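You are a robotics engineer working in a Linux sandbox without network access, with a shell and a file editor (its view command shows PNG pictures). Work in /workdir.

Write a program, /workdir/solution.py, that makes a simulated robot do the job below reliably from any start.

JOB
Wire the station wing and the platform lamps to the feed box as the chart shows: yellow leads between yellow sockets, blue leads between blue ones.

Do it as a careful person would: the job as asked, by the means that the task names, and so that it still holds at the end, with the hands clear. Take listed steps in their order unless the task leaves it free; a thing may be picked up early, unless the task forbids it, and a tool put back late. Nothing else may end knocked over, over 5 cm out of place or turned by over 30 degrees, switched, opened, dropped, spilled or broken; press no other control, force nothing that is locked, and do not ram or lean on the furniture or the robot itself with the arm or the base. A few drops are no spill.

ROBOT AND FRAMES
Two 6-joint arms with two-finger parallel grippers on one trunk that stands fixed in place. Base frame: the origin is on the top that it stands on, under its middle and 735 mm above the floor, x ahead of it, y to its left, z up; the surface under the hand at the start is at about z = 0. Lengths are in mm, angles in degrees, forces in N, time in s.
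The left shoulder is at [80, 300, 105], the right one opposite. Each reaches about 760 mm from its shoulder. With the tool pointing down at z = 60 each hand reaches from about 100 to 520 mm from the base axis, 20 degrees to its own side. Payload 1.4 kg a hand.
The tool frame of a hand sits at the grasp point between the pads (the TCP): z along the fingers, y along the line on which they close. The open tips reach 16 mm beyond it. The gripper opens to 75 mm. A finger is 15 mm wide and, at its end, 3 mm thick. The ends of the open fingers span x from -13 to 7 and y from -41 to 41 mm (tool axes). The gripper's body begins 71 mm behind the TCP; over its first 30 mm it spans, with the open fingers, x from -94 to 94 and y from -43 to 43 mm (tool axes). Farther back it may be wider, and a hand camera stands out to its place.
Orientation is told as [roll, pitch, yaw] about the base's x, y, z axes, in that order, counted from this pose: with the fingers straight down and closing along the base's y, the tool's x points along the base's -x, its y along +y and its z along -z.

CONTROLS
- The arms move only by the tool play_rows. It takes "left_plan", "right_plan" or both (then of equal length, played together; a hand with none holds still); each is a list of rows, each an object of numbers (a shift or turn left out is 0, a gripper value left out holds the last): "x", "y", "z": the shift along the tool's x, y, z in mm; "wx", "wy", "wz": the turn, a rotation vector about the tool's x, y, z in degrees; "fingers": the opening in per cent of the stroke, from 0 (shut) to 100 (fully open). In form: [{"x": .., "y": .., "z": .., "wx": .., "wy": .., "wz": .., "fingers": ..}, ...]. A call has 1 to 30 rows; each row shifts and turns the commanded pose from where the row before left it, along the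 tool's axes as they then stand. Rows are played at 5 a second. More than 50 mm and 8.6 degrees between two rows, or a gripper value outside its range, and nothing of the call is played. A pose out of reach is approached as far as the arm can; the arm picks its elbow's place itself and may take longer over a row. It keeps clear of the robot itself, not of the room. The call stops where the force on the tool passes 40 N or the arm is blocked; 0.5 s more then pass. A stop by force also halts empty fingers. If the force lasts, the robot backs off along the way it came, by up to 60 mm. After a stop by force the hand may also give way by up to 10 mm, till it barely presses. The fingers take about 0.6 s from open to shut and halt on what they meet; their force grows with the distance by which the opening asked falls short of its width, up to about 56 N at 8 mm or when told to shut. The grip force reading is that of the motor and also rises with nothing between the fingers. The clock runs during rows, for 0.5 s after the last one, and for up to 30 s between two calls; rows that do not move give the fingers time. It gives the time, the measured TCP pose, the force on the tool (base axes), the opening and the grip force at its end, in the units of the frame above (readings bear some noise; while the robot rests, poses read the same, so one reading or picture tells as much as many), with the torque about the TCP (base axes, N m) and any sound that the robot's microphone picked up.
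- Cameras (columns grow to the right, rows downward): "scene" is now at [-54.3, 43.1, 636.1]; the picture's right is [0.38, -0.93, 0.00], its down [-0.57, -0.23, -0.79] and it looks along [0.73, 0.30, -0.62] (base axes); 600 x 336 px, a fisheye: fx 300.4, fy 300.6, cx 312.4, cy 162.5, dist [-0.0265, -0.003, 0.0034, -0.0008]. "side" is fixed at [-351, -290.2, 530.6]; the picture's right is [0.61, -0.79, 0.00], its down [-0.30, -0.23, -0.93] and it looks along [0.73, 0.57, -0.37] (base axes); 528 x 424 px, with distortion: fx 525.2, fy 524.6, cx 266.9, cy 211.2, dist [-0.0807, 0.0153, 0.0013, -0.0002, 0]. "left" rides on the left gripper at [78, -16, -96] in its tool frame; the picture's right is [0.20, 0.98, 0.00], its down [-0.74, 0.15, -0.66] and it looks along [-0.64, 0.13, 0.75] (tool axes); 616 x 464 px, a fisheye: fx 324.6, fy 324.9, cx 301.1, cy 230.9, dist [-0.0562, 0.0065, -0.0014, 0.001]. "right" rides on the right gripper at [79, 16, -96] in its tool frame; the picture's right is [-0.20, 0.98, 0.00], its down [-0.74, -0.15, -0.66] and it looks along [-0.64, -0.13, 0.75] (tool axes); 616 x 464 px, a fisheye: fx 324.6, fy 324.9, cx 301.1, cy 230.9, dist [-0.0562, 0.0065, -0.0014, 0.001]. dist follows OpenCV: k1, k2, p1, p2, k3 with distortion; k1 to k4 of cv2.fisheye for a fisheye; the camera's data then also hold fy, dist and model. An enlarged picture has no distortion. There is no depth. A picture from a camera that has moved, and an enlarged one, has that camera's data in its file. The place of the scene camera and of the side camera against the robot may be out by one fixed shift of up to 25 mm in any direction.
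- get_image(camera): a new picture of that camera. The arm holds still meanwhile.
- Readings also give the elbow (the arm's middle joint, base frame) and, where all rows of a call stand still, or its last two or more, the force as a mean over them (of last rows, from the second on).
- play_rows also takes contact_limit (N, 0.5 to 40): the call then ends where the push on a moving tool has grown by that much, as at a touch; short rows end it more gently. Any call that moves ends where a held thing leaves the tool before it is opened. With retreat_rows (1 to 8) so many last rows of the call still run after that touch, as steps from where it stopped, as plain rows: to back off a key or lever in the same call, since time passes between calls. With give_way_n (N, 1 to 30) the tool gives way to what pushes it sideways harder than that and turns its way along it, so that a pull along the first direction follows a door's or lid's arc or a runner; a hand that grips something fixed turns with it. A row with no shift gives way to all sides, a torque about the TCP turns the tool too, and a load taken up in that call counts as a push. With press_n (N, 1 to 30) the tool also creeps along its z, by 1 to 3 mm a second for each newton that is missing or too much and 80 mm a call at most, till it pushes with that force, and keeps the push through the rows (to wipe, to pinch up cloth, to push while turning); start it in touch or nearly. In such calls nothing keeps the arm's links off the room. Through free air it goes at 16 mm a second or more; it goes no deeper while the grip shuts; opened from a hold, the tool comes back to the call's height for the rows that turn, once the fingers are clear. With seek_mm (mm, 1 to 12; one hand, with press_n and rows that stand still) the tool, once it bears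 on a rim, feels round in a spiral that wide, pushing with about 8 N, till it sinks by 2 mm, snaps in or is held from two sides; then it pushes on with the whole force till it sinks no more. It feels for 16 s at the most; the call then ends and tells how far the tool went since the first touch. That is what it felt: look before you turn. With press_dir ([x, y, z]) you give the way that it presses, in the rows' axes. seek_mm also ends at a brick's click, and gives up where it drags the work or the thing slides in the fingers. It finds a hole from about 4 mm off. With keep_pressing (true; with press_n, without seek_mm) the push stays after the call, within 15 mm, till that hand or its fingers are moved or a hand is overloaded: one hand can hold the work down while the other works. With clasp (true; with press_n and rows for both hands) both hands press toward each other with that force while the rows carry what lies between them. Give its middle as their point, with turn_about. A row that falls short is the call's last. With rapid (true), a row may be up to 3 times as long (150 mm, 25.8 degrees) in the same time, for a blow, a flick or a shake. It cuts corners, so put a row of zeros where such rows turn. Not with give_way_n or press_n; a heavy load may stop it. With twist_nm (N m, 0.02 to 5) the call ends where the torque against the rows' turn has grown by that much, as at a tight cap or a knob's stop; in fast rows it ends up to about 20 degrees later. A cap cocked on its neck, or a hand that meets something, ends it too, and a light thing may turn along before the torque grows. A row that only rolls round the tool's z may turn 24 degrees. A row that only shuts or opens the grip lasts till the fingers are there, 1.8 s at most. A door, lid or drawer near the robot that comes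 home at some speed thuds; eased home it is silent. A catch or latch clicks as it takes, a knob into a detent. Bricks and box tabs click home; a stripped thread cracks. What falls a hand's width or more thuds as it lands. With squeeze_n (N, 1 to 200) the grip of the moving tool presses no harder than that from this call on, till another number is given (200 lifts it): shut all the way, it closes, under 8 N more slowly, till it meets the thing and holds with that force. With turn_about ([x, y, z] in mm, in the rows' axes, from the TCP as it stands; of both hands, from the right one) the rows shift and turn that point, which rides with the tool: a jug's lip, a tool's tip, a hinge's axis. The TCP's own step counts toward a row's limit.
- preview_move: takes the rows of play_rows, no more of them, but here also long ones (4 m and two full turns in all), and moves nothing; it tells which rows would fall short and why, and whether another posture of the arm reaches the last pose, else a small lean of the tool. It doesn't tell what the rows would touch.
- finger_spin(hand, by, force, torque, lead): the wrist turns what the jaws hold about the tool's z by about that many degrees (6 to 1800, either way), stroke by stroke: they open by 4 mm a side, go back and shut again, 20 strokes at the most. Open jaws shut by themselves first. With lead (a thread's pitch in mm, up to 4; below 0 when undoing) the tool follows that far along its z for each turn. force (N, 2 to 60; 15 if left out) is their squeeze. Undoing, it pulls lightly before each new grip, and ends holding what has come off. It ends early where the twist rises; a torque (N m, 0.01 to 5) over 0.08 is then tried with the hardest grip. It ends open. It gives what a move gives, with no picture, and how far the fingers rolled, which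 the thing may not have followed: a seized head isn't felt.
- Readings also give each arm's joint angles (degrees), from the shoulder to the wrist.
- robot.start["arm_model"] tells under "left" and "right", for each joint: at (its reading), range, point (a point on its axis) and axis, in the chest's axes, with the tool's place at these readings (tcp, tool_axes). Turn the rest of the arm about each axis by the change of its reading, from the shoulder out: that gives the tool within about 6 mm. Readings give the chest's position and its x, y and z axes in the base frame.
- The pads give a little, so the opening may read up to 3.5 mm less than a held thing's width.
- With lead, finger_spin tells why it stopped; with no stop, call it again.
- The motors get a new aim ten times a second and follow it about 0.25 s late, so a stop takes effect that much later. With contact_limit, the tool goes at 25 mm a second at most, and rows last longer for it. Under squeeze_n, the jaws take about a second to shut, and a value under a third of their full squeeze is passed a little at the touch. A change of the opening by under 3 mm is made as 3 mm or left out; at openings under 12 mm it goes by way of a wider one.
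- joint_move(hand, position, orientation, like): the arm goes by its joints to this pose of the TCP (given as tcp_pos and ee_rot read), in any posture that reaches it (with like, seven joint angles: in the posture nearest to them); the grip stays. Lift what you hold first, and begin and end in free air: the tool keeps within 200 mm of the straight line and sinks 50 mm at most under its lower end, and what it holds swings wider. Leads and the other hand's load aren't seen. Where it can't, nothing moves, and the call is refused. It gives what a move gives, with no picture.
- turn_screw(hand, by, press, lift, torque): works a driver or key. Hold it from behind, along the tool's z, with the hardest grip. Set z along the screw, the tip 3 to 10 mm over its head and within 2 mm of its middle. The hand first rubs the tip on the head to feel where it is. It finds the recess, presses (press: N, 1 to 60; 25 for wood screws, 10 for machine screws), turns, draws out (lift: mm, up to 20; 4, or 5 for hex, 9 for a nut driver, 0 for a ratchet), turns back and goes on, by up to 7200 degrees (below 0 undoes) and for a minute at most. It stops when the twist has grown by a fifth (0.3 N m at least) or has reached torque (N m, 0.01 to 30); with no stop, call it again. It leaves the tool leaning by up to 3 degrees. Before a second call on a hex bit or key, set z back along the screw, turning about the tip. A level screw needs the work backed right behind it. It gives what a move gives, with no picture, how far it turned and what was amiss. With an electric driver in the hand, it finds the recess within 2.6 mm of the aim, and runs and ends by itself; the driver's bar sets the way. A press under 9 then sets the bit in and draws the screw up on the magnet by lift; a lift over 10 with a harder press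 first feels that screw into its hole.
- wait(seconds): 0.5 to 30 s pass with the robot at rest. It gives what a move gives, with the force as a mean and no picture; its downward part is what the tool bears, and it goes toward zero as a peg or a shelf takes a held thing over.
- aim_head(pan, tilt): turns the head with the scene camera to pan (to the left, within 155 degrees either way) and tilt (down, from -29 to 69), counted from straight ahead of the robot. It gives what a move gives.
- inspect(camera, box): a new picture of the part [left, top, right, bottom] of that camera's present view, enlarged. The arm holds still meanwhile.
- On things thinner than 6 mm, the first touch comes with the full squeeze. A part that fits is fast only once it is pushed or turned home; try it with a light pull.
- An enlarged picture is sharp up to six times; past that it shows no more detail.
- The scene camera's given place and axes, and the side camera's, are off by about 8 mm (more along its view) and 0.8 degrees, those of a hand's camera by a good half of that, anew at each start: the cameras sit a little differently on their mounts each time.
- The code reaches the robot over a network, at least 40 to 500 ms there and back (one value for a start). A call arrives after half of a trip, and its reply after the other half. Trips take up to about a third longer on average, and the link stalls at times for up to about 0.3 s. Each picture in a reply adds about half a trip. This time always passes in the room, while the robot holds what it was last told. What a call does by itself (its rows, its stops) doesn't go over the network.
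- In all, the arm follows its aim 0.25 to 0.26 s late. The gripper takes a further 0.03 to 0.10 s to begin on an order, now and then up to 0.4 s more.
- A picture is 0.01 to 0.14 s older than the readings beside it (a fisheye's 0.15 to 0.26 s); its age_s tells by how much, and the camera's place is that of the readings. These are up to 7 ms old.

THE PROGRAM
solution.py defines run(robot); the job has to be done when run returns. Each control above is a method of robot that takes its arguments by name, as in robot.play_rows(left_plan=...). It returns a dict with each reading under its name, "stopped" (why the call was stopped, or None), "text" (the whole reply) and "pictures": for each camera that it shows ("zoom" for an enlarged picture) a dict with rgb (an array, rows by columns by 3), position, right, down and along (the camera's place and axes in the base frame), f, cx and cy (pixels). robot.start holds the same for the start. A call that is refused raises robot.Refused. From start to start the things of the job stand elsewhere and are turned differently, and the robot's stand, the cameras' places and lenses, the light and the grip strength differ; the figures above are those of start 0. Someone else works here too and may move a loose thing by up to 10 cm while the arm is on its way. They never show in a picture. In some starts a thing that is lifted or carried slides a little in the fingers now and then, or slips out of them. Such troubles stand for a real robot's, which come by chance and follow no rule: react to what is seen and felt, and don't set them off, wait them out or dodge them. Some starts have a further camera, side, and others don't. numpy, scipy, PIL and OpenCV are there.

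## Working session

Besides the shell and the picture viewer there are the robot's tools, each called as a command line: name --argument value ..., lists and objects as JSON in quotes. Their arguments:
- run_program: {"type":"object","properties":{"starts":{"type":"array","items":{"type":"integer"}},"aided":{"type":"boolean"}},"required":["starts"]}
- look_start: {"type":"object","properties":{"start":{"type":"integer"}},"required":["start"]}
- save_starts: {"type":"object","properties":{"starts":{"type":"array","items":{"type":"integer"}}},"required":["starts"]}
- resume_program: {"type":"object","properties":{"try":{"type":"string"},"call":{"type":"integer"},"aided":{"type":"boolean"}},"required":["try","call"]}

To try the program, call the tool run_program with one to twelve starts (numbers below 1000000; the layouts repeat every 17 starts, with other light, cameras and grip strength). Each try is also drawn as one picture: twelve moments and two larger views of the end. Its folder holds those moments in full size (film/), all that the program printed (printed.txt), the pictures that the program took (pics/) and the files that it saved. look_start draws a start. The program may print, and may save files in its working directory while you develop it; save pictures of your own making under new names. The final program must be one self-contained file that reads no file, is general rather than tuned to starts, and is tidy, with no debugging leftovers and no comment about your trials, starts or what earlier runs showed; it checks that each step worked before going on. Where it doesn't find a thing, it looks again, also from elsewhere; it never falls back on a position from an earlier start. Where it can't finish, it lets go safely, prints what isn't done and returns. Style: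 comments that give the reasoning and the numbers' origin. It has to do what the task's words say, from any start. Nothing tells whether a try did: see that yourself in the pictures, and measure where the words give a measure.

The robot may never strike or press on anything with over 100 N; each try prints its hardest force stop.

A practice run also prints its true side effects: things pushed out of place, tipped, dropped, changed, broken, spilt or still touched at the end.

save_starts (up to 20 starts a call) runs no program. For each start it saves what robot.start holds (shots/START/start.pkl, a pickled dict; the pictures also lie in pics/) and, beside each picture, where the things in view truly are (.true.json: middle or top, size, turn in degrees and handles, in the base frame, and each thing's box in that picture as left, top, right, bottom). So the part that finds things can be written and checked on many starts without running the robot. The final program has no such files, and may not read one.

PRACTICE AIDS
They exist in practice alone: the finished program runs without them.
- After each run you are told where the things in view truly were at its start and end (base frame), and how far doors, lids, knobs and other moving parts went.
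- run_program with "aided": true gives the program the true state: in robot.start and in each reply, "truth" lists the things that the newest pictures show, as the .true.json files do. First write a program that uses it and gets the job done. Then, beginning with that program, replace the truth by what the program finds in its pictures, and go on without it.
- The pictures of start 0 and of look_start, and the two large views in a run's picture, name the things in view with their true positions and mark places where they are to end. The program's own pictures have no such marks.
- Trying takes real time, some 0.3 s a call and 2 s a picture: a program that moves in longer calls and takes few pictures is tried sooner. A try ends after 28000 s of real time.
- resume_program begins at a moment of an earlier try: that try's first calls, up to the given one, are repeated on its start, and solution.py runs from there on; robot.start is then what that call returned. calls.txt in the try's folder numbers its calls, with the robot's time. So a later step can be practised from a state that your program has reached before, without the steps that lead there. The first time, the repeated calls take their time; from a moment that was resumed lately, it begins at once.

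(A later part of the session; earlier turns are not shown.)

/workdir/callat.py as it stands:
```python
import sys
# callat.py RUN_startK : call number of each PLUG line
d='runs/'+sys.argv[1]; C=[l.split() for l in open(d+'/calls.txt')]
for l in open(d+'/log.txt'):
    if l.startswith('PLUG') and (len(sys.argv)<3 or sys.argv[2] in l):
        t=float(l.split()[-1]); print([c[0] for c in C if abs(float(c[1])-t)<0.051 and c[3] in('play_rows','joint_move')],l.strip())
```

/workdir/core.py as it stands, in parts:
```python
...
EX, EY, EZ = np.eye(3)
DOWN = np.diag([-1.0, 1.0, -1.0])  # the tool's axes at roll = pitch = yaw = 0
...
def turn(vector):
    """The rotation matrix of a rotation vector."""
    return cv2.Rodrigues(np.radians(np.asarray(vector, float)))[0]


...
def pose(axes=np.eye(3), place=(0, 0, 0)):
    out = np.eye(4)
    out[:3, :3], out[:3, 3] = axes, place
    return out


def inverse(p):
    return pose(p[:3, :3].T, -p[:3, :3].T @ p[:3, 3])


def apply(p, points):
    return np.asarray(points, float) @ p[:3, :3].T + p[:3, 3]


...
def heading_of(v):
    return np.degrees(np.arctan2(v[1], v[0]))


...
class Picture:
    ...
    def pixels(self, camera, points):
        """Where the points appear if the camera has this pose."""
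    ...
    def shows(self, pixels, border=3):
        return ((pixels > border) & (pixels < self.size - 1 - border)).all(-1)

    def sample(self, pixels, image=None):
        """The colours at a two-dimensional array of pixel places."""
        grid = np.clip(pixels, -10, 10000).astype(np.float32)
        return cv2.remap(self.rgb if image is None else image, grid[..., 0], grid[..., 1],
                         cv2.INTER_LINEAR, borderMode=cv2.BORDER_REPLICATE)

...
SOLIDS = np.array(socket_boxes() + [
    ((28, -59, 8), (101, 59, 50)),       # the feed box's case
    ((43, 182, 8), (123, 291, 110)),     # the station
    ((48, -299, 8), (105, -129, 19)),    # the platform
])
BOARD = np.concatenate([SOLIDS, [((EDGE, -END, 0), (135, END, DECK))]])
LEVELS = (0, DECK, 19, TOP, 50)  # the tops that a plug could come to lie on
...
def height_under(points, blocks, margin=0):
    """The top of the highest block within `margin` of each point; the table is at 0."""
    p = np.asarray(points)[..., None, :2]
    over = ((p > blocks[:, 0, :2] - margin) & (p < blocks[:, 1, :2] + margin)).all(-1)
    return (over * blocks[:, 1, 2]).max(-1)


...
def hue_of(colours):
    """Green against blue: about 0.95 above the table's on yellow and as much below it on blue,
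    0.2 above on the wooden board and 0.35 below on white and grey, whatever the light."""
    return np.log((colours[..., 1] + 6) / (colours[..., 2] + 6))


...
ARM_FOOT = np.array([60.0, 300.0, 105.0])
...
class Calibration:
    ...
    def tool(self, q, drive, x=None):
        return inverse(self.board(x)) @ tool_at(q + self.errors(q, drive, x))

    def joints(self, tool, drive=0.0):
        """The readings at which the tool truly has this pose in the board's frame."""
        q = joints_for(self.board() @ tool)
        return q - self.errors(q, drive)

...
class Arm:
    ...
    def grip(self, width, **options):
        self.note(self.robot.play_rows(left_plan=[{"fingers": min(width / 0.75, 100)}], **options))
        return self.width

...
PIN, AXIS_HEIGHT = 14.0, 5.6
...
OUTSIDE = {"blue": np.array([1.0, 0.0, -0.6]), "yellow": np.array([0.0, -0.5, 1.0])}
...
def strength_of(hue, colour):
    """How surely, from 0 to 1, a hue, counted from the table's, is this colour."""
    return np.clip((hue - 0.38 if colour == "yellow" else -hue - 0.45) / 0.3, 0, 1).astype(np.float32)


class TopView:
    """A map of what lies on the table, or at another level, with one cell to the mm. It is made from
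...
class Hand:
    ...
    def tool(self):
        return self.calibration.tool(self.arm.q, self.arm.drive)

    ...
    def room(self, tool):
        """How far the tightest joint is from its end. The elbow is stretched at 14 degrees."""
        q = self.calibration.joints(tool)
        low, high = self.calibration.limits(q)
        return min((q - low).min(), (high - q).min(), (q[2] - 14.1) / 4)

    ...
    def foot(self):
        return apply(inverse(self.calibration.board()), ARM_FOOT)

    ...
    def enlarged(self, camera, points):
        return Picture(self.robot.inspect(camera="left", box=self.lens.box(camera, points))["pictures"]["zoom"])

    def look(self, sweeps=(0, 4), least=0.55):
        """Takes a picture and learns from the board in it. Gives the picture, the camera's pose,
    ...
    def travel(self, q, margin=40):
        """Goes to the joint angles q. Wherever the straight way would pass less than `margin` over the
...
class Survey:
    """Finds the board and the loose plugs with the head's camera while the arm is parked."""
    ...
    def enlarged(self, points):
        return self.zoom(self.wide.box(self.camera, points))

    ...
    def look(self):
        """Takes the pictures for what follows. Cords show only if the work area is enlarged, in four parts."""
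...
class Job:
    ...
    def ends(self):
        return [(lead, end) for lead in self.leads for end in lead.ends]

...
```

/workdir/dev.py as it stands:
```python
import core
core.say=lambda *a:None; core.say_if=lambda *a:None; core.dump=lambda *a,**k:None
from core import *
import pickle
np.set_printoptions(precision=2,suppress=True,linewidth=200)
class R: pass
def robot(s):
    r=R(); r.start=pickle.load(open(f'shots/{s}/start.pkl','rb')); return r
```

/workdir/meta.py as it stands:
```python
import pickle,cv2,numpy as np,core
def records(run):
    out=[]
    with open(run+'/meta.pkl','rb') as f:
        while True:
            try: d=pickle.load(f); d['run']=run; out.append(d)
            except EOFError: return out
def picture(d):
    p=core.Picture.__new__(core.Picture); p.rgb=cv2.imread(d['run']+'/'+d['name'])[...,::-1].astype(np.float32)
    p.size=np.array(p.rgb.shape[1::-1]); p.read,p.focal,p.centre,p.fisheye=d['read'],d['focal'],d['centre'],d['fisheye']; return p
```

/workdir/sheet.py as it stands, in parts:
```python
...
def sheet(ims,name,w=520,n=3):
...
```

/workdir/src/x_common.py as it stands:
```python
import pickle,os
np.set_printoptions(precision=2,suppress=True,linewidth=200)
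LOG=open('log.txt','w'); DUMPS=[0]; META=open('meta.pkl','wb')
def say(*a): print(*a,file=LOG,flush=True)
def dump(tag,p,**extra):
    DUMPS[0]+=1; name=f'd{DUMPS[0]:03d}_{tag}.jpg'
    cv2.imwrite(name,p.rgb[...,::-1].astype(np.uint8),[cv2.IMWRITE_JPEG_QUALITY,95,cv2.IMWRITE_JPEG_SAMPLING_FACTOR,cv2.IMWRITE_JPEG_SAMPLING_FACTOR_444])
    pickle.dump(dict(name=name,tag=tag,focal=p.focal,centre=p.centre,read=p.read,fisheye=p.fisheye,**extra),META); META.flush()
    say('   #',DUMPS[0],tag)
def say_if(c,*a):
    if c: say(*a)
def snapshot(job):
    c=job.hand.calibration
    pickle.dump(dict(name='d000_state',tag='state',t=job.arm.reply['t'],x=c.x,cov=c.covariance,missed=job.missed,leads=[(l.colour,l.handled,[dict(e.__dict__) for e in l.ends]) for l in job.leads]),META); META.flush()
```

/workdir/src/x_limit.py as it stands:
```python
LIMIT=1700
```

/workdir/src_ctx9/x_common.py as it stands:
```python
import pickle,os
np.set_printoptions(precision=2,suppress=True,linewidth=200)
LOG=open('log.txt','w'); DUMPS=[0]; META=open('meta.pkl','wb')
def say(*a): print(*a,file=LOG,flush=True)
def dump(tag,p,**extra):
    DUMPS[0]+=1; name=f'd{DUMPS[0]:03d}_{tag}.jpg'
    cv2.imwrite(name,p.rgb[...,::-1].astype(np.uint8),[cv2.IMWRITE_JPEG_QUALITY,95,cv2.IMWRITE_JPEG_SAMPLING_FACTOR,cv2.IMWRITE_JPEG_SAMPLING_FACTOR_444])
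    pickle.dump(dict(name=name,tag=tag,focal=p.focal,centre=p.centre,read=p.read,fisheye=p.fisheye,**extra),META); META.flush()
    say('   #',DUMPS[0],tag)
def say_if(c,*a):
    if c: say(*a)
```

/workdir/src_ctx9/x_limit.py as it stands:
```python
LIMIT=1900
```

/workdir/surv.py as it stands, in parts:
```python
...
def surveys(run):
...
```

```bash
cd /workdir && cat > src/p7_xcord.py <<'EOF'


# ---------------------------------------------------------------- fetching a plug off the board

class Fetcher:
    def __init__(self, picker, survey):
        self.picker, self.survey = picker, survey
        self.hand, self.arm, self.calibration = picker.hand, picker.arm, picker.calibration

    def views(self, place):
        """The head's pictures and three from the hand that show this place, each with its camera's pose."""
        hand, views = self.hand, [(self.survey.views, self.survey.camera)]
        dump('fish0', self.survey.enlarged(place + np.array(list(product((-120, 100), (-140, 140), (-20, 100))))), camera=self.survey.camera, place=place, taken=hand.taken)
        self.arm.grip(75)
        for aside in (-45, 0, 45):
            heading = heading_of(place - hand.foot()) + aside
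            # The place is then 280 mm from the camera, and 22 degrees to the side of the fingers.
            tools = [pose(turn(heading * EZ) @ turn(-tilt * EY) @ DOWN, place) @ pose(place=(27, -12, -164)) for tilt in range(0, 50, 5)]
            tools = [tool for tool in tools if hand.room(tool) > 4]
            if tools and hand.travel(self.calibration.joints(tools[0]), 60):
                picture, camera, sure = hand.look()
                dump('fish', picture, camera=camera, sure=sure, tool=hand.tool())
                views.append(([picture], camera))
        return views
EOF
python3 callat.py 035_start136 | sed -n 1,20p | cut -c1-110; python3 callat.py 035_start148 | cut -c1-110 | head -14
cat > resume.json <<'EOF'
{"runs":["035_start136","035_start148","035_start139","035_start137"],"steps":0,"code":"job.look(0,1.35,LEVELS[:1])\nfor lead,end in job.ends():\n    if end.depth is not None and not end.done:\n        say('LOST',lead.colour,end.pair,end.stands,end.seen); Fetcher(job.picker,job.survey).views(end.socket*(1,1,0)+(-45,0,20))"}
EOF
python3 build.py src/x_common.py src/x_limit.py src/x_resume.py
```

```text
['18'] PLUG blue STATION WING [-61. 136.   6.] -66 (-15, False, 0) 13.7 24.0
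['92'] PLUG yellow PLATFORM [-53. -36.   5.] 115 (-15, False, 0) 3.8 119.9
['141'] PLUG yellow PLATFORM [ -48. -173.    6.] 180 (-25, False, 0) 8.1 185.9
['191'] PLUG yellow STATION WING [-166.   64.    6.] -113 (15, False, 0) 15.2 257.6
['267'] PLUG yellow PLATFORM [-145.  -79.    6.] 145 (15, False, 0) 14.0 340.4
['324'] PLUG blue PLATFORM [-197.  -43.    5.] 114 (34.0, False, 0) 18.2 409.6
['380'] PLUG yellow WING [-202.   73.    6.] -109 (15, False, 0) 20.0 467.2
['451'] PLUG blue WING [-69. 104.   6.] -128 (-25, False, -2) 14.4 547.5
['507'] PLUG blue LAMPS [-233.  -60.    5.] 114 (34.0, False, 0) 20.0 627.5
['568'] PLUG yellow LAMPS [-90. -56.   5.] 112 (34.0, False, -2) 4.4 691.9
['609'] PLUG yellow LAMPS [  67. -207.   24.] 55 (-25, True, 0) -7.3 737.9
['652'] PLUG blue WING [  8. -97.  46.] -160 (-5, False, 0) 12.5 790.2
['686'] PLUG blue WING [-145.  -53.    6.] 167 (15, False, 0) 10.4 844.0
['732'] PLUG blue WING [-165.  -14.    5.] 150 (34.0, False, -2) 6.6 904.0
['780'] PLUG blue WING [-173.    7.    5.] 139 (34.0, False, -2) 17.4 973.4
['858'] PLUG yellow LAMPS [  67. -207.   24.] 56 (-5, True, 2) -7.6 1071.3
['895'] PLUG yellow LAMPS [  67. -207.   24.] 56 (-25, True, 2) -7.0 1119.5
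['932'] PLUG yellow LAMPS [  67. -207.   24.] 55 (-5, True, 2) -7.6 1167.5
['969'] PLUG blue WING [  -4. -100.   46.] -177 (-5, False, 0) 14.6 1218.1
['1012'] PLUG blue WING [-131.   28.    6.] 139 (15, False, 0) 13.9 1291.4
['18'] PLUG yellow PLATFORM [-64. -32.   6.] 74 (34.0, False, 0) 9.7 33.6
['53'] PLUG blue STATION WING [-78. 115.   6.] -95 (15, False, 0) 14.2 83.8
['127'] PLUG yellow PLATFORM [ -95. -139.    6.] 179 (5, False, 0) 11.9 183.9
['177'] PLUG yellow PLATFORM [ -63. -136.    6.] -174 (-15, False, 0) 14.1 258.0
['230'] PLUG blue PLATFORM [-162.  -51.    5.] 108 (34.0, False, 0) 19.8 339.0
['281'] PLUG yellow STATION WING [-190.   52.    5.] -70 (34.0, False, 0) 18.0 404.2
['336'] PLUG yellow WING [-225.   37.    6.] -98 (34.0, False, 0) 20.0 476.6
['383'] PLUG blue WING [-126.  115.    6.] -108 (15, False, 0) 20.0 537.1
['460'] PLUG blue LAMPS [-201.  -62.    6.] 105 (34.0, False, 0) 20.0 641.4
['507'] PLUG blue LAMPS [-123.  -32.    6.] 80 (34.0, False, 0) 14.8 713.2
['562'] PLUG yellow LAMPS [-87. -69.   5.] 99 (34.0, False, -2) 3.9 785.6
['606'] PLUG yellow LAMPS [ 38. 110.  46.] -174 (-5, False, 0) 19.5 842.9
['638'] PLUG blue WING [   8. -130.   14.] -117 (-5, False, 0) -1.3 888.1
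['668'] PLUG blue WING [   8. -130.   14.] -116 (-25, False, 0) -1.2 932.1
```

resume_program --try "035_start136" --call 609

```text
start 136: the program ran to its end; ended at 786 s after 42 calls; force stops 0; side effects: none; picture: runs/036_start136/film.png
truly, at the start (base frame, mm): yellow lead middle [552.0, 424.0, 3.0]; yellow plug middle [402.0, 391.0, 6.0], turned 114.0 degrees; yellow plug middle [415.0, 352.0, 6.0], turned 111.0 degrees; yellow lead middle [331.0, 86.0, 16.0]; yellow plug middle [389.0, 219.0, 6.0], turned 161.0 degrees; yellow plug middle [427.0, 205.0, 6.0], turned 161.0 degrees; blue lead middle [569.0, 482.0, 3.0]; blue plug middle [507.0, 344.0, 6.0], turned 153.0 degrees; blue plug middle [541.0, 328.0, 6.0], turned 159.0 degrees; blue lead middle [248.0, 166.0, 2.0]; blue plug middle [283.0, 316.0, 6.0], turned 159.0 degrees; blue plug middle [321.0, 302.0, 6.0], turned 159.0 degrees; scatter jar middle [543.0, -168.0, 396.0], turned -147.0 degrees; model goods van middle [556.0, -153.0, 527.0], turned 43.0 degrees; wiring chart middle [640.0, 8.0, 133.0], turned -135.0 degrees; scatter jar middle [618.0, -93.0, 396.0], turned -138.0 degrees
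truly, at the end (base frame, mm): yellow lead middle [525.0, 297.0, 41.0]; yellow plug middle [445.0, 147.0, 52.0], turned 86.0 degrees; yellow plug middle [652.0, 354.0, 52.0], turned 58.0 degrees; yellow lead middle [382.0, 127.0, 37.0]; yellow plug middle [567.0, 216.0, 52.0], turned 153.0 degrees; yellow plug middle [391.0, -3.0, 27.0], turned 100.0 degrees; blue lead middle [554.0, 265.0, 50.0]; blue plug middle [424.0, 116.0, 47.0], turned -117.0 degrees; blue plug middle [629.0, 330.0, 52.0], turned 47.0 degrees; blue lead middle [392.0, 121.0, 51.0]; blue plug middle [532.0, 234.0, 52.0], turned -133.0 degrees; blue plug middle [325.0, 26.0, 52.0], turned -135.0 degrees; scatter jar middle [543.0, -168.0, 396.0], turned -147.0 degrees; model goods van middle [556.0, -153.0, 527.0], turned 43.0 degrees; scatter jar middle [618.0, -93.0, 396.0], turned -138.0 degrees
```

resume_program --try "035_start148" --call 606

```text
start 148: the program ran to its end; ended at 890 s after 40 calls; force stops 0; side effects: none; picture: runs/037_start148/film.png
truly, at the start (base frame, mm): yellow lead middle [148.0, 565.0, 2.0]; yellow plug middle [185.0, 415.0, 6.0], turned -158.0 degrees; yellow plug middle [222.0, 430.0, 6.0], turned -158.0 degrees; yellow lead middle [280.0, 206.0, 3.0]; yellow plug middle [313.0, 348.0, 6.0], turned 167.0 degrees; yellow plug middle [348.0, 351.0, 6.0], turned 164.0 degrees; blue lead middle [326.0, 648.0, 2.0]; blue plug middle [294.0, 497.0, 6.0], turned 175.0 degrees; blue plug middle [333.0, 493.0, 6.0], turned 175.0 degrees; blue lead middle [282.0, 183.0, 3.0]; blue plug middle [209.0, 321.0, 6.0], turned -166.0 degrees; blue plug middle [249.0, 332.0, 6.0], turned -162.0 degrees
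truly, at the end (base frame, mm): yellow lead middle [371.0, 497.0, 49.0]; yellow plug middle [411.0, 319.0, 52.0], turned 130.0 degrees; yellow plug middle [411.0, 612.0, 52.0], turned 91.0 degrees; yellow lead middle [379.0, 283.0, 37.0]; yellow plug middle [436.0, 480.0, 59.0], turned -157.0 degrees; yellow plug middle [448.0, 145.0, 15.0], turned 157.0 degrees; blue lead middle [371.0, 476.0, 39.0]; blue plug middle [409.0, 244.0, 26.0], turned 171.0 degrees; blue plug middle [411.0, 578.0, 52.0], turned 92.0 degrees; blue lead middle [395.0, 266.0, 54.0]; blue plug middle [411.0, 441.0, 52.0], turned -91.0 degrees; blue plug middle [411.0, 148.0, 52.0], turned -91.0 degrees; scatter jar middle [703.0, 271.0, 396.0], turned -93.0 degrees; scatter jar middle [703.0, 377.0, 396.0], turned -84.0 degrees; model goods van middle [702.0, 323.0, 527.0], turned 90.0 degrees; scatter jar middle [703.0, 165.0, 396.0], turned -102.0 degrees
```

```bash
cd /workdir && grep -h "LOST\|  look" runs/036_start136/log.txt runs/037_start148/log.txt | cut -c1-120; cat sheet.py; python3 - <<'EOF'
from dev import *
import meta
from sheet import sheet
ims=[]
for d in ('036_start136','037_start148'):
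    for r in meta.records('runs/'+d):
        if r['tag'].startswith('fish'): ims.append((d[-3:]+r['name'],meta.picture(r).rgb))
sheet(ims[:16],'v/a.png',480,4)
print(len(ims))
EOF
```

```text
LOST blue WING False False
  look 0 [0.1 0.4 0.1 2.7 0.8 1.9] 0.85 470
  look 0 [ 0.1  0.5 -0.2  0.2  0.7  1.4] 0.78 435
  look 0 [-0.   0.6  0.2  0.5 -0.1  0.5] 0.84 433
LOST yellow LAMPS False False
  look 0 [0.1 0.2 0.1 1.3 0.2 1.5] 0.83 463
  look 0 [0.2 0.1 0.1 0.6 0.1 0.9] 0.88 346
  look 0 [-0.4  5.4  0.3 18.  -0.8  5.2] 0.8 207
  look 4 [-0.4  5.4  0.3 18.1 -0.8  5.2] 0.8 207
LOST yellow PLATFORM False False
  look 0 [ 0.2 -0.   0.4  0.6 -0.5  0.6] 0.88 379
  look 0 [ 0.1  0.1 -0.3  0.6  1.2  0.9] 0.86 478
  look 0 [ 0.   0.4 -0.1  0.1  0.3  1.2] 0.57 318
LOST yellow LAMPS False False
  look 0 [ 0.   0.1  0.1 -0.3 -0.3  0.6] 0.86 475
  look 0 [ 0.   0.3  0.2  0.2 -0.7  0.8] 0.79 374
  look 0 [ 0.   0.4  0.3  1.6 -0.6  0.4] 0.88 275
LOST yellow PLATFORM False False
  look 0 [ 0.1  0.1  0.1 -0.2 -0.4  0. ] 0.87 255
  look 0 [-0.  -0.   0.2 -0.7 -0.3 -0.8] 0.88 393
  look 0 [ 0.1  0.2  0.  -0.1  0.2  1.2] 0.81 452
import pickle,numpy as np,cv2,sys
def sheet(ims,name,w=520,n=3):
    out=[]
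    for t,im in ims:
        im=cv2.resize(im.astype(np.uint8),(w,int(im.shape[0]*w/im.shape[1])),interpolation=cv2.INTER_AREA)
        out.append((t,im))
    h=min(max(i.shape[0] for _,i in out),w)
    ims=[]
    for t,im in out:
        c=np.zeros((h,w,3),np.uint8); c[:min(h,im.shape[0])]=im[:h]
        cv2.putText(c,str(t),(5,20),0,.6,(255,0,0),2); ims.append(c)
    while len(ims)%n: ims.append(np.zeros_like(ims[0]))
    cv2.imwrite(name,np.vstack([np.hstack(ims[i:i+n]) for i in range(0,len(ims),n)])[...,::-1])
if __name__=='__main__':
    keep=pickle.load(open(sys.argv[1]+'/out.pkl','rb'))[0]
    tags=sys.argv[4:] or list(keep)
    sheet([(t,keep[t][0]['rgb']) for t in tags],'v/a.png',int(sys.argv[2]),int(sys.argv[3]))
20
```

View /workdir/v/a.png

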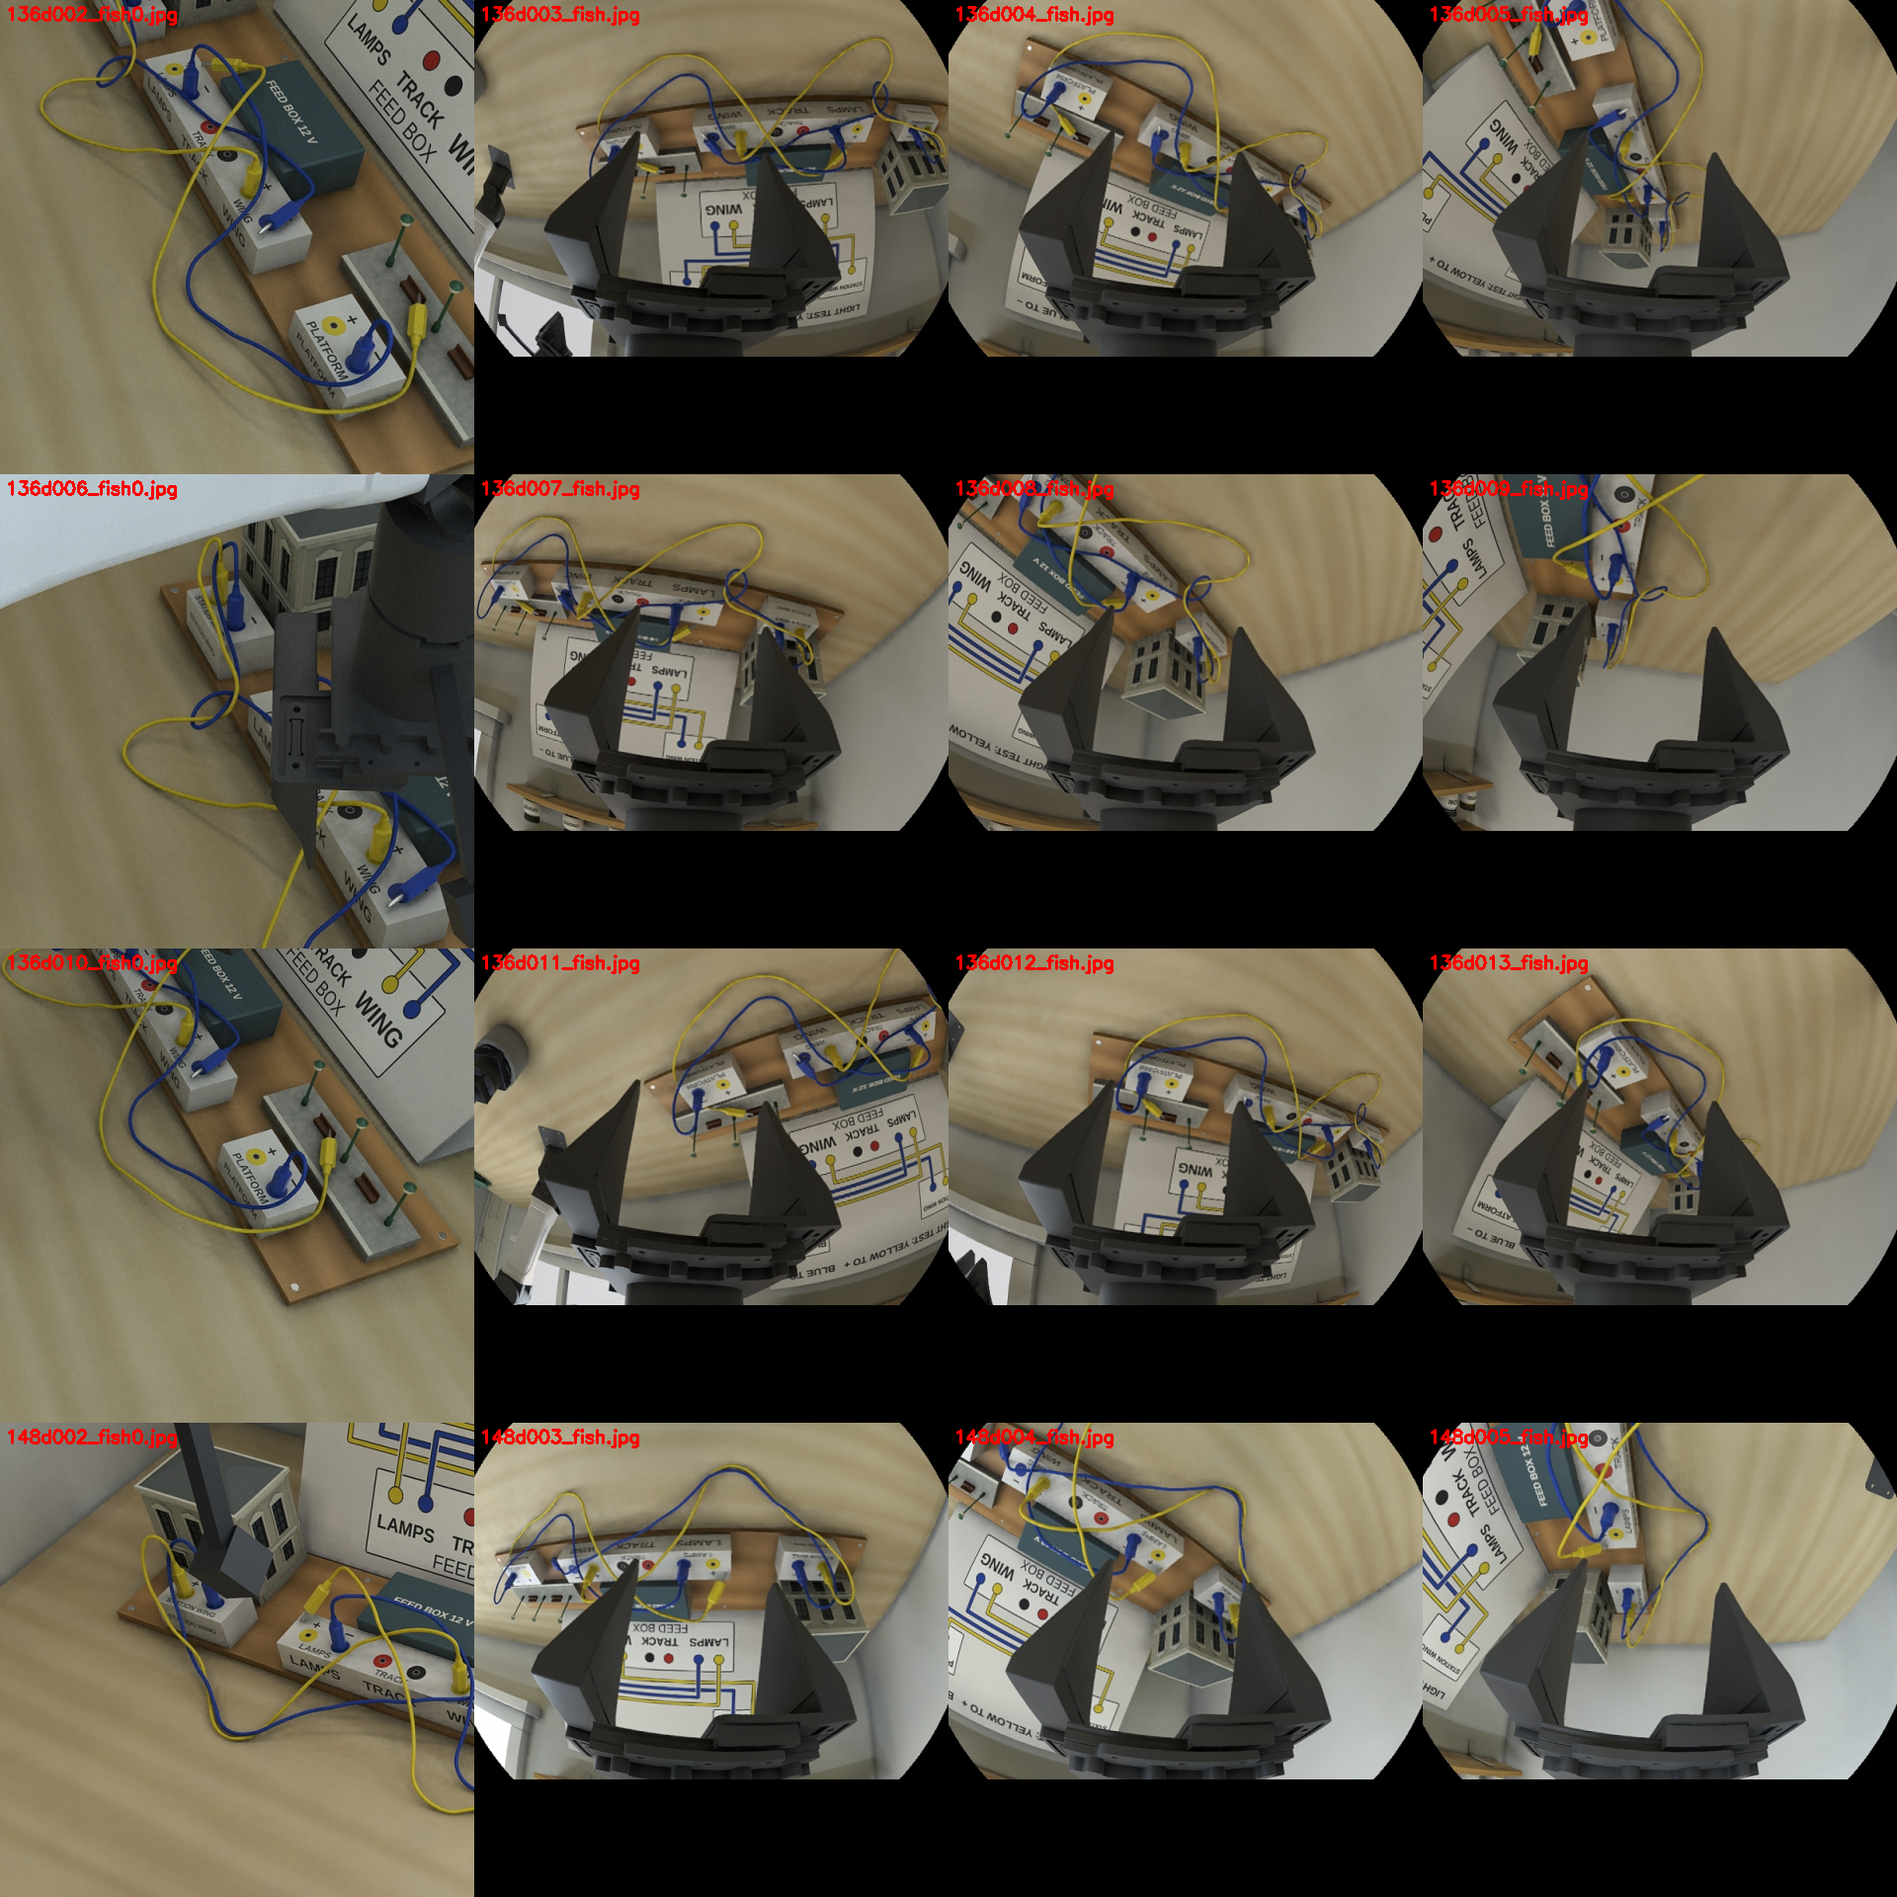

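```bash
cd /workdir && cat > carve.py <<'EOF'
import sys,time
from dev import *
import meta
from sheet import sheet
from scipy import ndimage as nd
def cases(runs):
    for d in runs:
        cur=None; surveys=[]
        for r in meta.records('runs/'+d):
            if r['tag']=='survey': surveys.append(r)
            if r['tag']=='fish0':
                if cur: yield cur
                cur=dict(name=d[:3]+d[-3:]+r['name'][:4],place=r['place'],taken=r['taken'],views=[([meta.picture(surveys[-1])],r['camera'])],rec=r)
            if r['tag']=='fish': cur['views'].append(([meta.picture(r)],r['camera']))
        if cur: yield cur
def carve(c):
    place=c['place']; g=np.mgrid[-130:110:2.,place[1]-150:place[1]+150:2.,1:130:2.].transpose(1,2,3,0); P=g.reshape(g.shape[0],-1,3)
    votes={k:np.zeros(P.shape[:2],np.float32) for k in OUTSIDE}
    for pics,cam in c['views']:
        th=TopView(pics,cam,(-150,place[1]-150),(-30,place[1]+150)).table_hue
        p=pics[0]; px=p.pixels(cam,P); h=hue_of(cv2.GaussianBlur(p.rgb,(0,0),0.6))-th
        for k in OUTSIDE:
            s=cv2.dilate(strength_of(h,k),np.ones((3,3)))
            votes[k]+=(p.sample(px,s)>0.5)*p.shows(px)
    return g,{k:v.reshape(g.shape[:3]) for k,v in votes.items()}
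if __name__=='__main__':
    ims=[]
    for c in cases(sys.argv[1:]):
        t=time.time(); g,V=carve(c); print(c['name'],round(time.time()-t,1),len(c['views']))
        for n in (3,4):
            top=np.zeros(g.shape[:2]+(3,)); front=np.zeros(g.shape[1:3]+(3,))
            for k,col in (('yellow',(255,220,0)),('blue',(60,110,255))):
                m=V[k]>=n; z=(m*g[...,2]).max(2); top[m.any(2)]=(np.array(col)*(0.45+z[...,None]/200).clip(0,1))[m.any(2)]; front[m.any(0)]=col
            ims.append((c['name']+f' {n}',np.vstack([front.transpose(1,0,2)[::-1,::-1],top[::-1,::-1]])))
    ims=[(t,cv2.resize(i,None,fx=2.5,fy=2.5,interpolation=cv2.INTER_NEAREST)) for t,i in ims]
    ims=[(t,np.pad(i,((0,0),(0,90),(0,0)),constant_values=40)) for t,i in ims]
    sheet(ims,'v/a.png',400,4)
EOF
python3 carve.py 036_start136 037_start148
```

```text
036136d002 0.6 4
036136d006 0.5 4
036136d010 0.5 4
037148d002 0.5 4
037148d006 0.6 4
```

View /workdir/v/a.png

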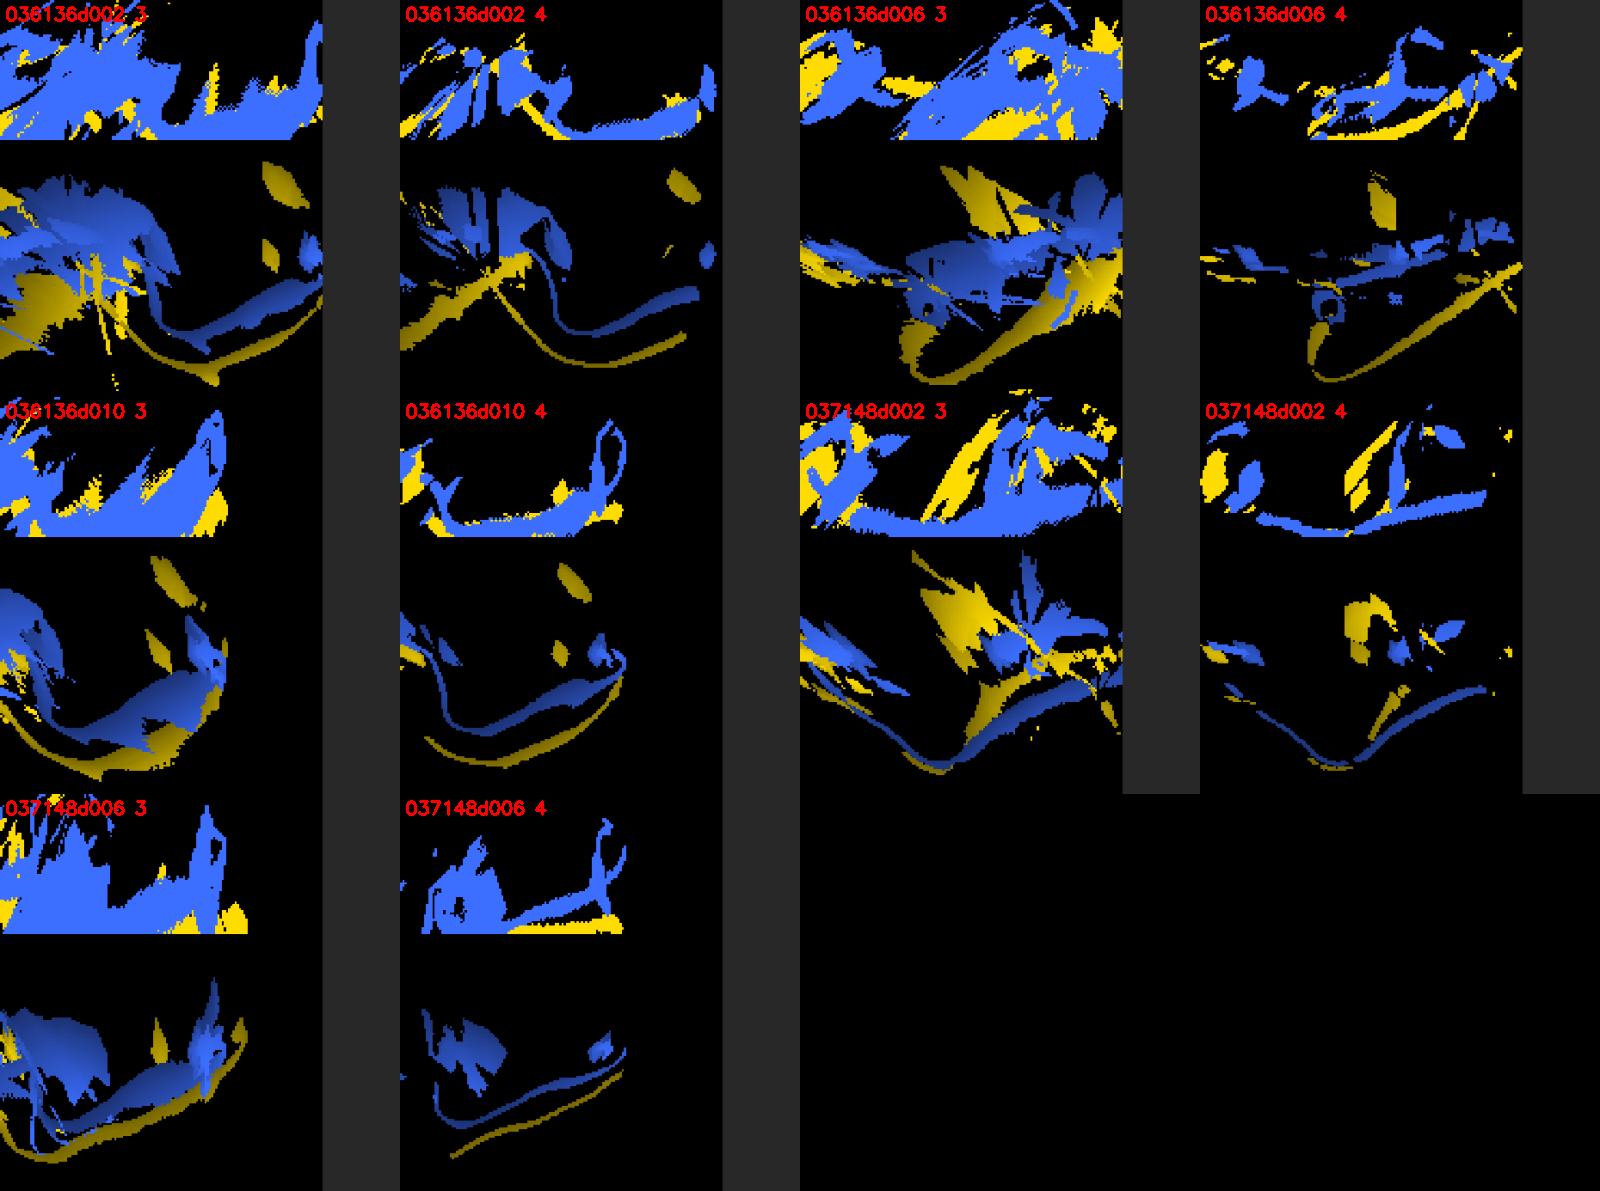

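```bash
cd /workdir && cat > carve2.py <<'EOF'
import sys,time
from carve import *
def in_space(top,eye,mask,colour,views,place):
    near=(np.abs(top.points[...,:2]-place[:2]-(30,0))<(160,220)).all(-1)&mask; near[::2]=False; near[:,::2]=False
    cells=top.points[near]; heights=np.arange(2,130,2.)
    points=cells[:,None]+(eye-cells)[:,None]*((heights-AXIS_HEIGHT)/(eye[2]-AXIS_HEIGHT))[:,None]
    votes=0
    for (p,),cam in views:
        th=TopView([p],cam,place-150,place+150).table_hue
        s=cv2.GaussianBlur(strength_of(hue_of(p.rgb)-th,colour),(0,0),1.2); px=p.pixels(cam,points)
        votes=votes+p.sample(px,s)*p.shows(px)
    votes=votes*(points[...,2]>height_under(points,BOARD,-2))
    from scipy.spatial.distance import cdist
    W=cdist(cells,cells)<7; votes=W@votes/W.sum(1)[:,None]
    k=votes.argmax(1); return points[np.arange(len(k)),k],votes.max(1)
if __name__=='__main__':
    ims=[]; C=list(cases(['036_start136','037_start148']))
    refs={0:('035_start136',115,'blue'),1:('035_start136',142,'yellow'),2:('035_start136',69,'yellow'),3:('035_start148',129,'yellow'),4:('035_start148',39,'yellow')}
    for i,c in enumerate(C):
        d,n,colour=refs[i]; r=[r for r in meta.records('runs/'+d) if r['tag']=='survey' and int(r['name'][1:4])<n][-1]
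        before=TopView([meta.picture(r)],r['camera'],*Survey.AREA); top=TopView(*c['views'][0],*Survey.AREA); eye=c['views'][0][1][:3,3]
        new=(top.colour[colour]>0.5)&(cv2.dilate(before.colour[colour],np.ones((9,9)))<0.3)
        t=time.time(); im=np.zeros((460,460,3),np.uint8); place=c['place']
        for k,mask,col in (('yellow',(top.colour['yellow']>0.5)&~new,(120,100,0)),('blue',(top.colour['blue']>0.5)&~new,(30,50,160)),(colour,new,(255,255,255))):
            P,v=in_space(top,eye,mask,k,c['views'][1:],place)
            for p,w in zip(P,v):
                cc=col if w>0.9 else (200,0,0) if col[0]==255 else None
                if cc: cv2.circle(im,(int(230-(p[1]-place[1])),int(270-p[0])),1,cc,-1); cv2.circle(im,(int(230-(p[1]-place[1])),int(140-p[2])),1,cc,-1)
        for (x0,y0,z0),(x1,y1,z1) in SOLIDS: cv2.rectangle(im,(int(230-y0+place[1]),int(270-x0)),(int(230-y1+place[1]),int(270-x1)),(0,110,0))
        print(c['name'],round(time.time()-t,1),np.percentile(v,(10,50,90))); ims.append((c['name'],im))
    sheet(ims,'v/a.png',520,3)
EOF
python3 carve2.py
```

```text
036136d002 0.6 [1.11 1.76 2.31]
036136d006 0.6 [0.48 1.34 2.32]
036136d010 0.6 [0.71 1.9  2.7 ]
037148d002 0.6 [1.02 2.4  2.83]
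037148d006 0.6 [0.87 1.54 2.02]
```

View /workdir/v/a.png

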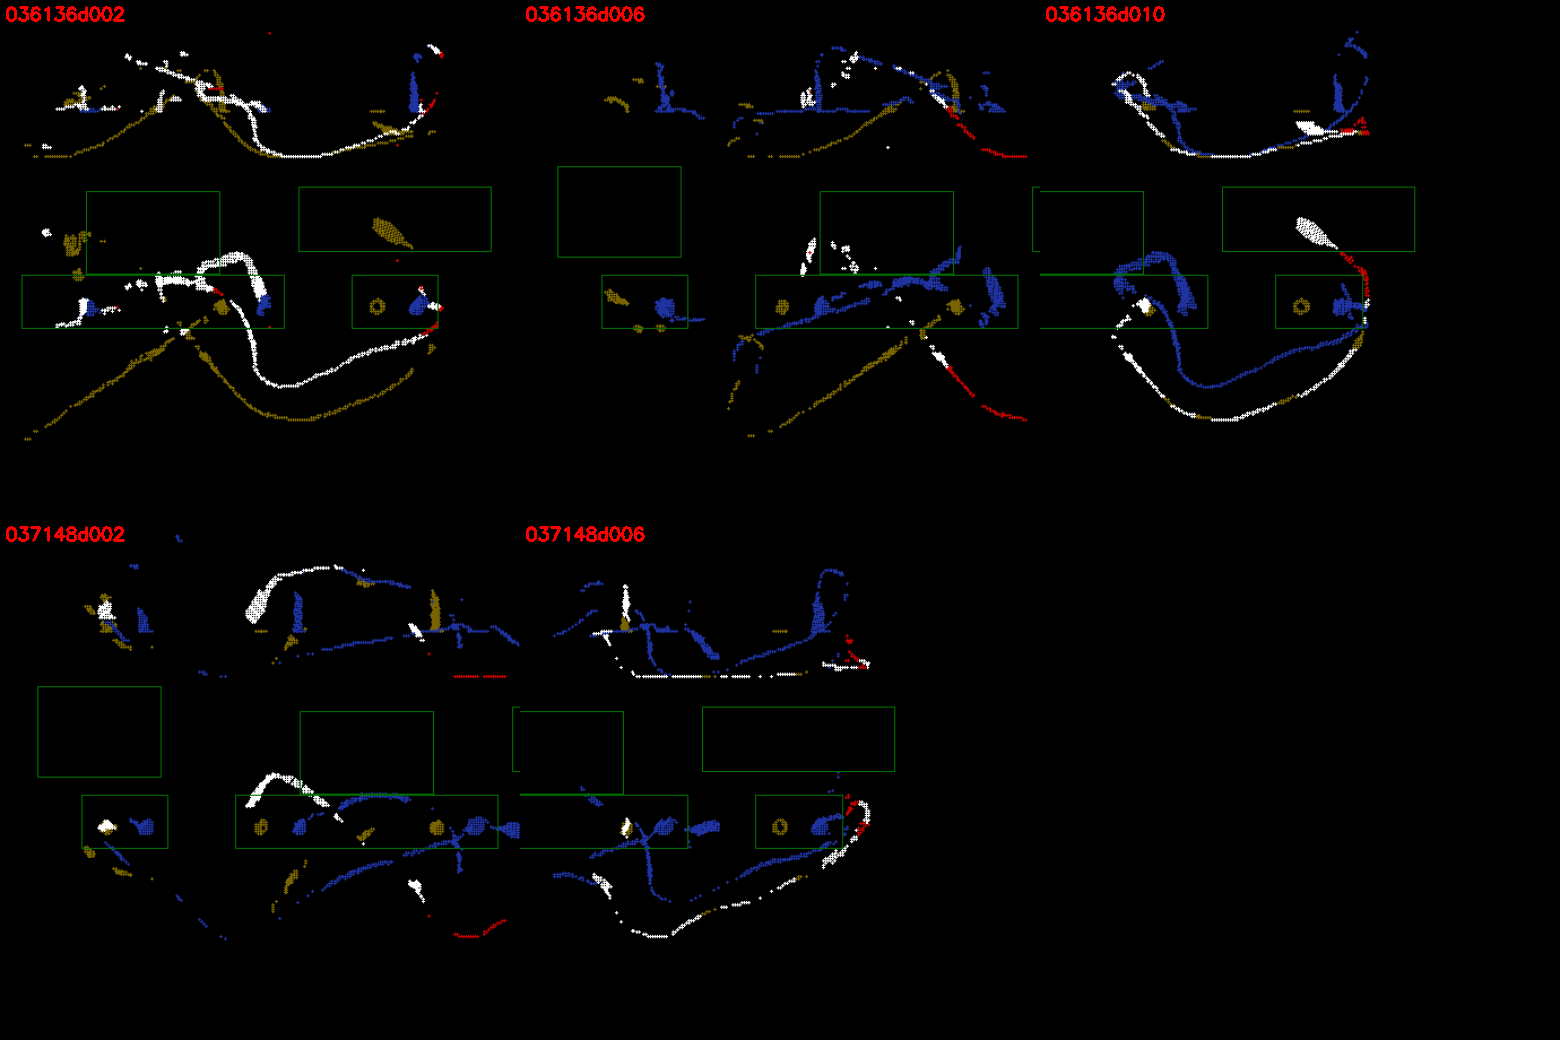

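```bash
cd /workdir && python3 - <<'EOF'
from dev import *
import glob,re
seen={}
for d in sorted(glob.glob('runs/0[23]*_start*')):
    try: l=next(l for l in open(d+'/log.txt') if l.startswith('board'))
    except Exception: continue
    b=[float(v) for v in re.findall(r'-?\d+\.?\d*(?:e-?\d+)?',l)]
    seen[int(d.split('start')[1])%17]=apply(inverse(pose(turn(b[3]*EZ),b[:3])),ARM_FOOT)[:2].round()
print(sorted((k,*map(int,v)) for k,v in seen.items()))
EOF
grep -n "LEVELS\|level" src/p[1-8]_*.py | cut -c1-170
```

```text
[(0, -389, -240), (1, -389, -221), (2, -374, -238), (3, -381, -237), (4, -332, -96), (5, -377, -211), (6, -375, -217), (7, -350, 212), (8, -384, -235), (9, -382, -227), (11, -383, -237), (12, -346, -82), (13, -385, -229), (15, -364, -211), (16, -363, 219)]
src/p2_board.py:31:LEVELS = (0, DECK, 19, TOP, 50)  # the tops that a plug could come to lie on
src/p2_board.py:74:        # The cameras' grain makes slopes of up to about 2 levels a pixel. Near steps are preferred.
src/p4_plug.py:24:def level_of(plug):
src/p4_plug.py:26:    return min(LEVELS, key=lambda level: abs(level + AXIS_HEIGHT - apply(plug, MIDDLE)[2]))
src/p4_plug.py:81:    """A map of what lies on the table, or at another level, with one cell to the mm. It is made from
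src/p4_plug.py:84:    def __init__(self, pictures, camera, low, high, level=0.0):
src/p4_plug.py:86:        self.points = np.stack([x, y, np.full(x.shape, level + AXIS_HEIGHT)], -1)
src/p4_plug.py:98:        self.at_level = np.any([abs(height_under(self.points, BOARD, margin) - level) < 1 for margin in (-5, 5)], 0)
src/p4_plug.py:126:        best, which = np.max(scores, 0) * self.at_level, np.argmax(scores, 0)
src/p5_hand.py:114:        higher = self.scenery[self.scenery[:, 2] > level_of(plug) + 1]
src/p6_survey.py:63:    def plugs(self, colour, count, level, taken):
src/p6_survey.py:64:        """The `count` things at this level that look most like lying plugs of this colour, apart from the plugs in
src/p6_survey.py:66:        top = TopView(self.views, self.camera, *self.AREA, level) if level else self.top
src/p7_work.py:128:        top = TopView([wide], self.hand.camera(), middle - 80, middle + 80, level_of(plug))
src/p7_work.py:274:        """Lays the plug down and leans the hand back to full tilt. The table keeps the plug level, so that
src/p7_work.py:279:        level = apply(self.hand.tool() @ hold(tilt), MIDDLE)[2]
src/p7_work.py:280:        target = shifted(target, (level - AXIS_HEIGHT - 2 - 4 * self.hand.give()) * EZ)
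src/p7_work.py:281:        say('  down', level - AXIS_HEIGHT, arm.reply['left_contact_force'])
src/p7_work.py:285:        height = apply(self.hand.tool() @ hold(), MIDDLE)[2] - level
src/p8_job.py:7:# the least mark that counts, in case that cords lie across one, and the levels that one may have fallen on.
src/p8_job.py:8:SEARCHES = ((0, 1.35, LEVELS[:1]), (-40, 1.35, LEVELS), (25, 1.15, LEVELS[:1]), (0, 0.95, LEVELS))
src/p8_job.py:116:    def loose_plugs(self, colour, count, least, levels):
src/p8_job.py:118:        marked = [(mark - 0.15 * sum(gap(plug, other) < 12 for other in self.missed), plug) for level in levels
src/p8_job.py:119:                  for plug, mark in self.survey.plugs(colour, count + (1 if least > 1.3 else 4), level, self.hand.taken)]
src/p8_job.py:126:    def look(self, swing, least, levels):
src/p8_job.py:140:                plugs = self.loose_plugs(colour, 4, least, levels)
src/p8_job.py:143:                plugs, first = self.loose_plugs(colour, len(loose), least, levels), len(leads[0].loose)
src/p8_job.py:199:                   if np.linalg.norm((other.plug - end.plug)[:3, 3]) < 50 and level_of(other.plug) == 0
```

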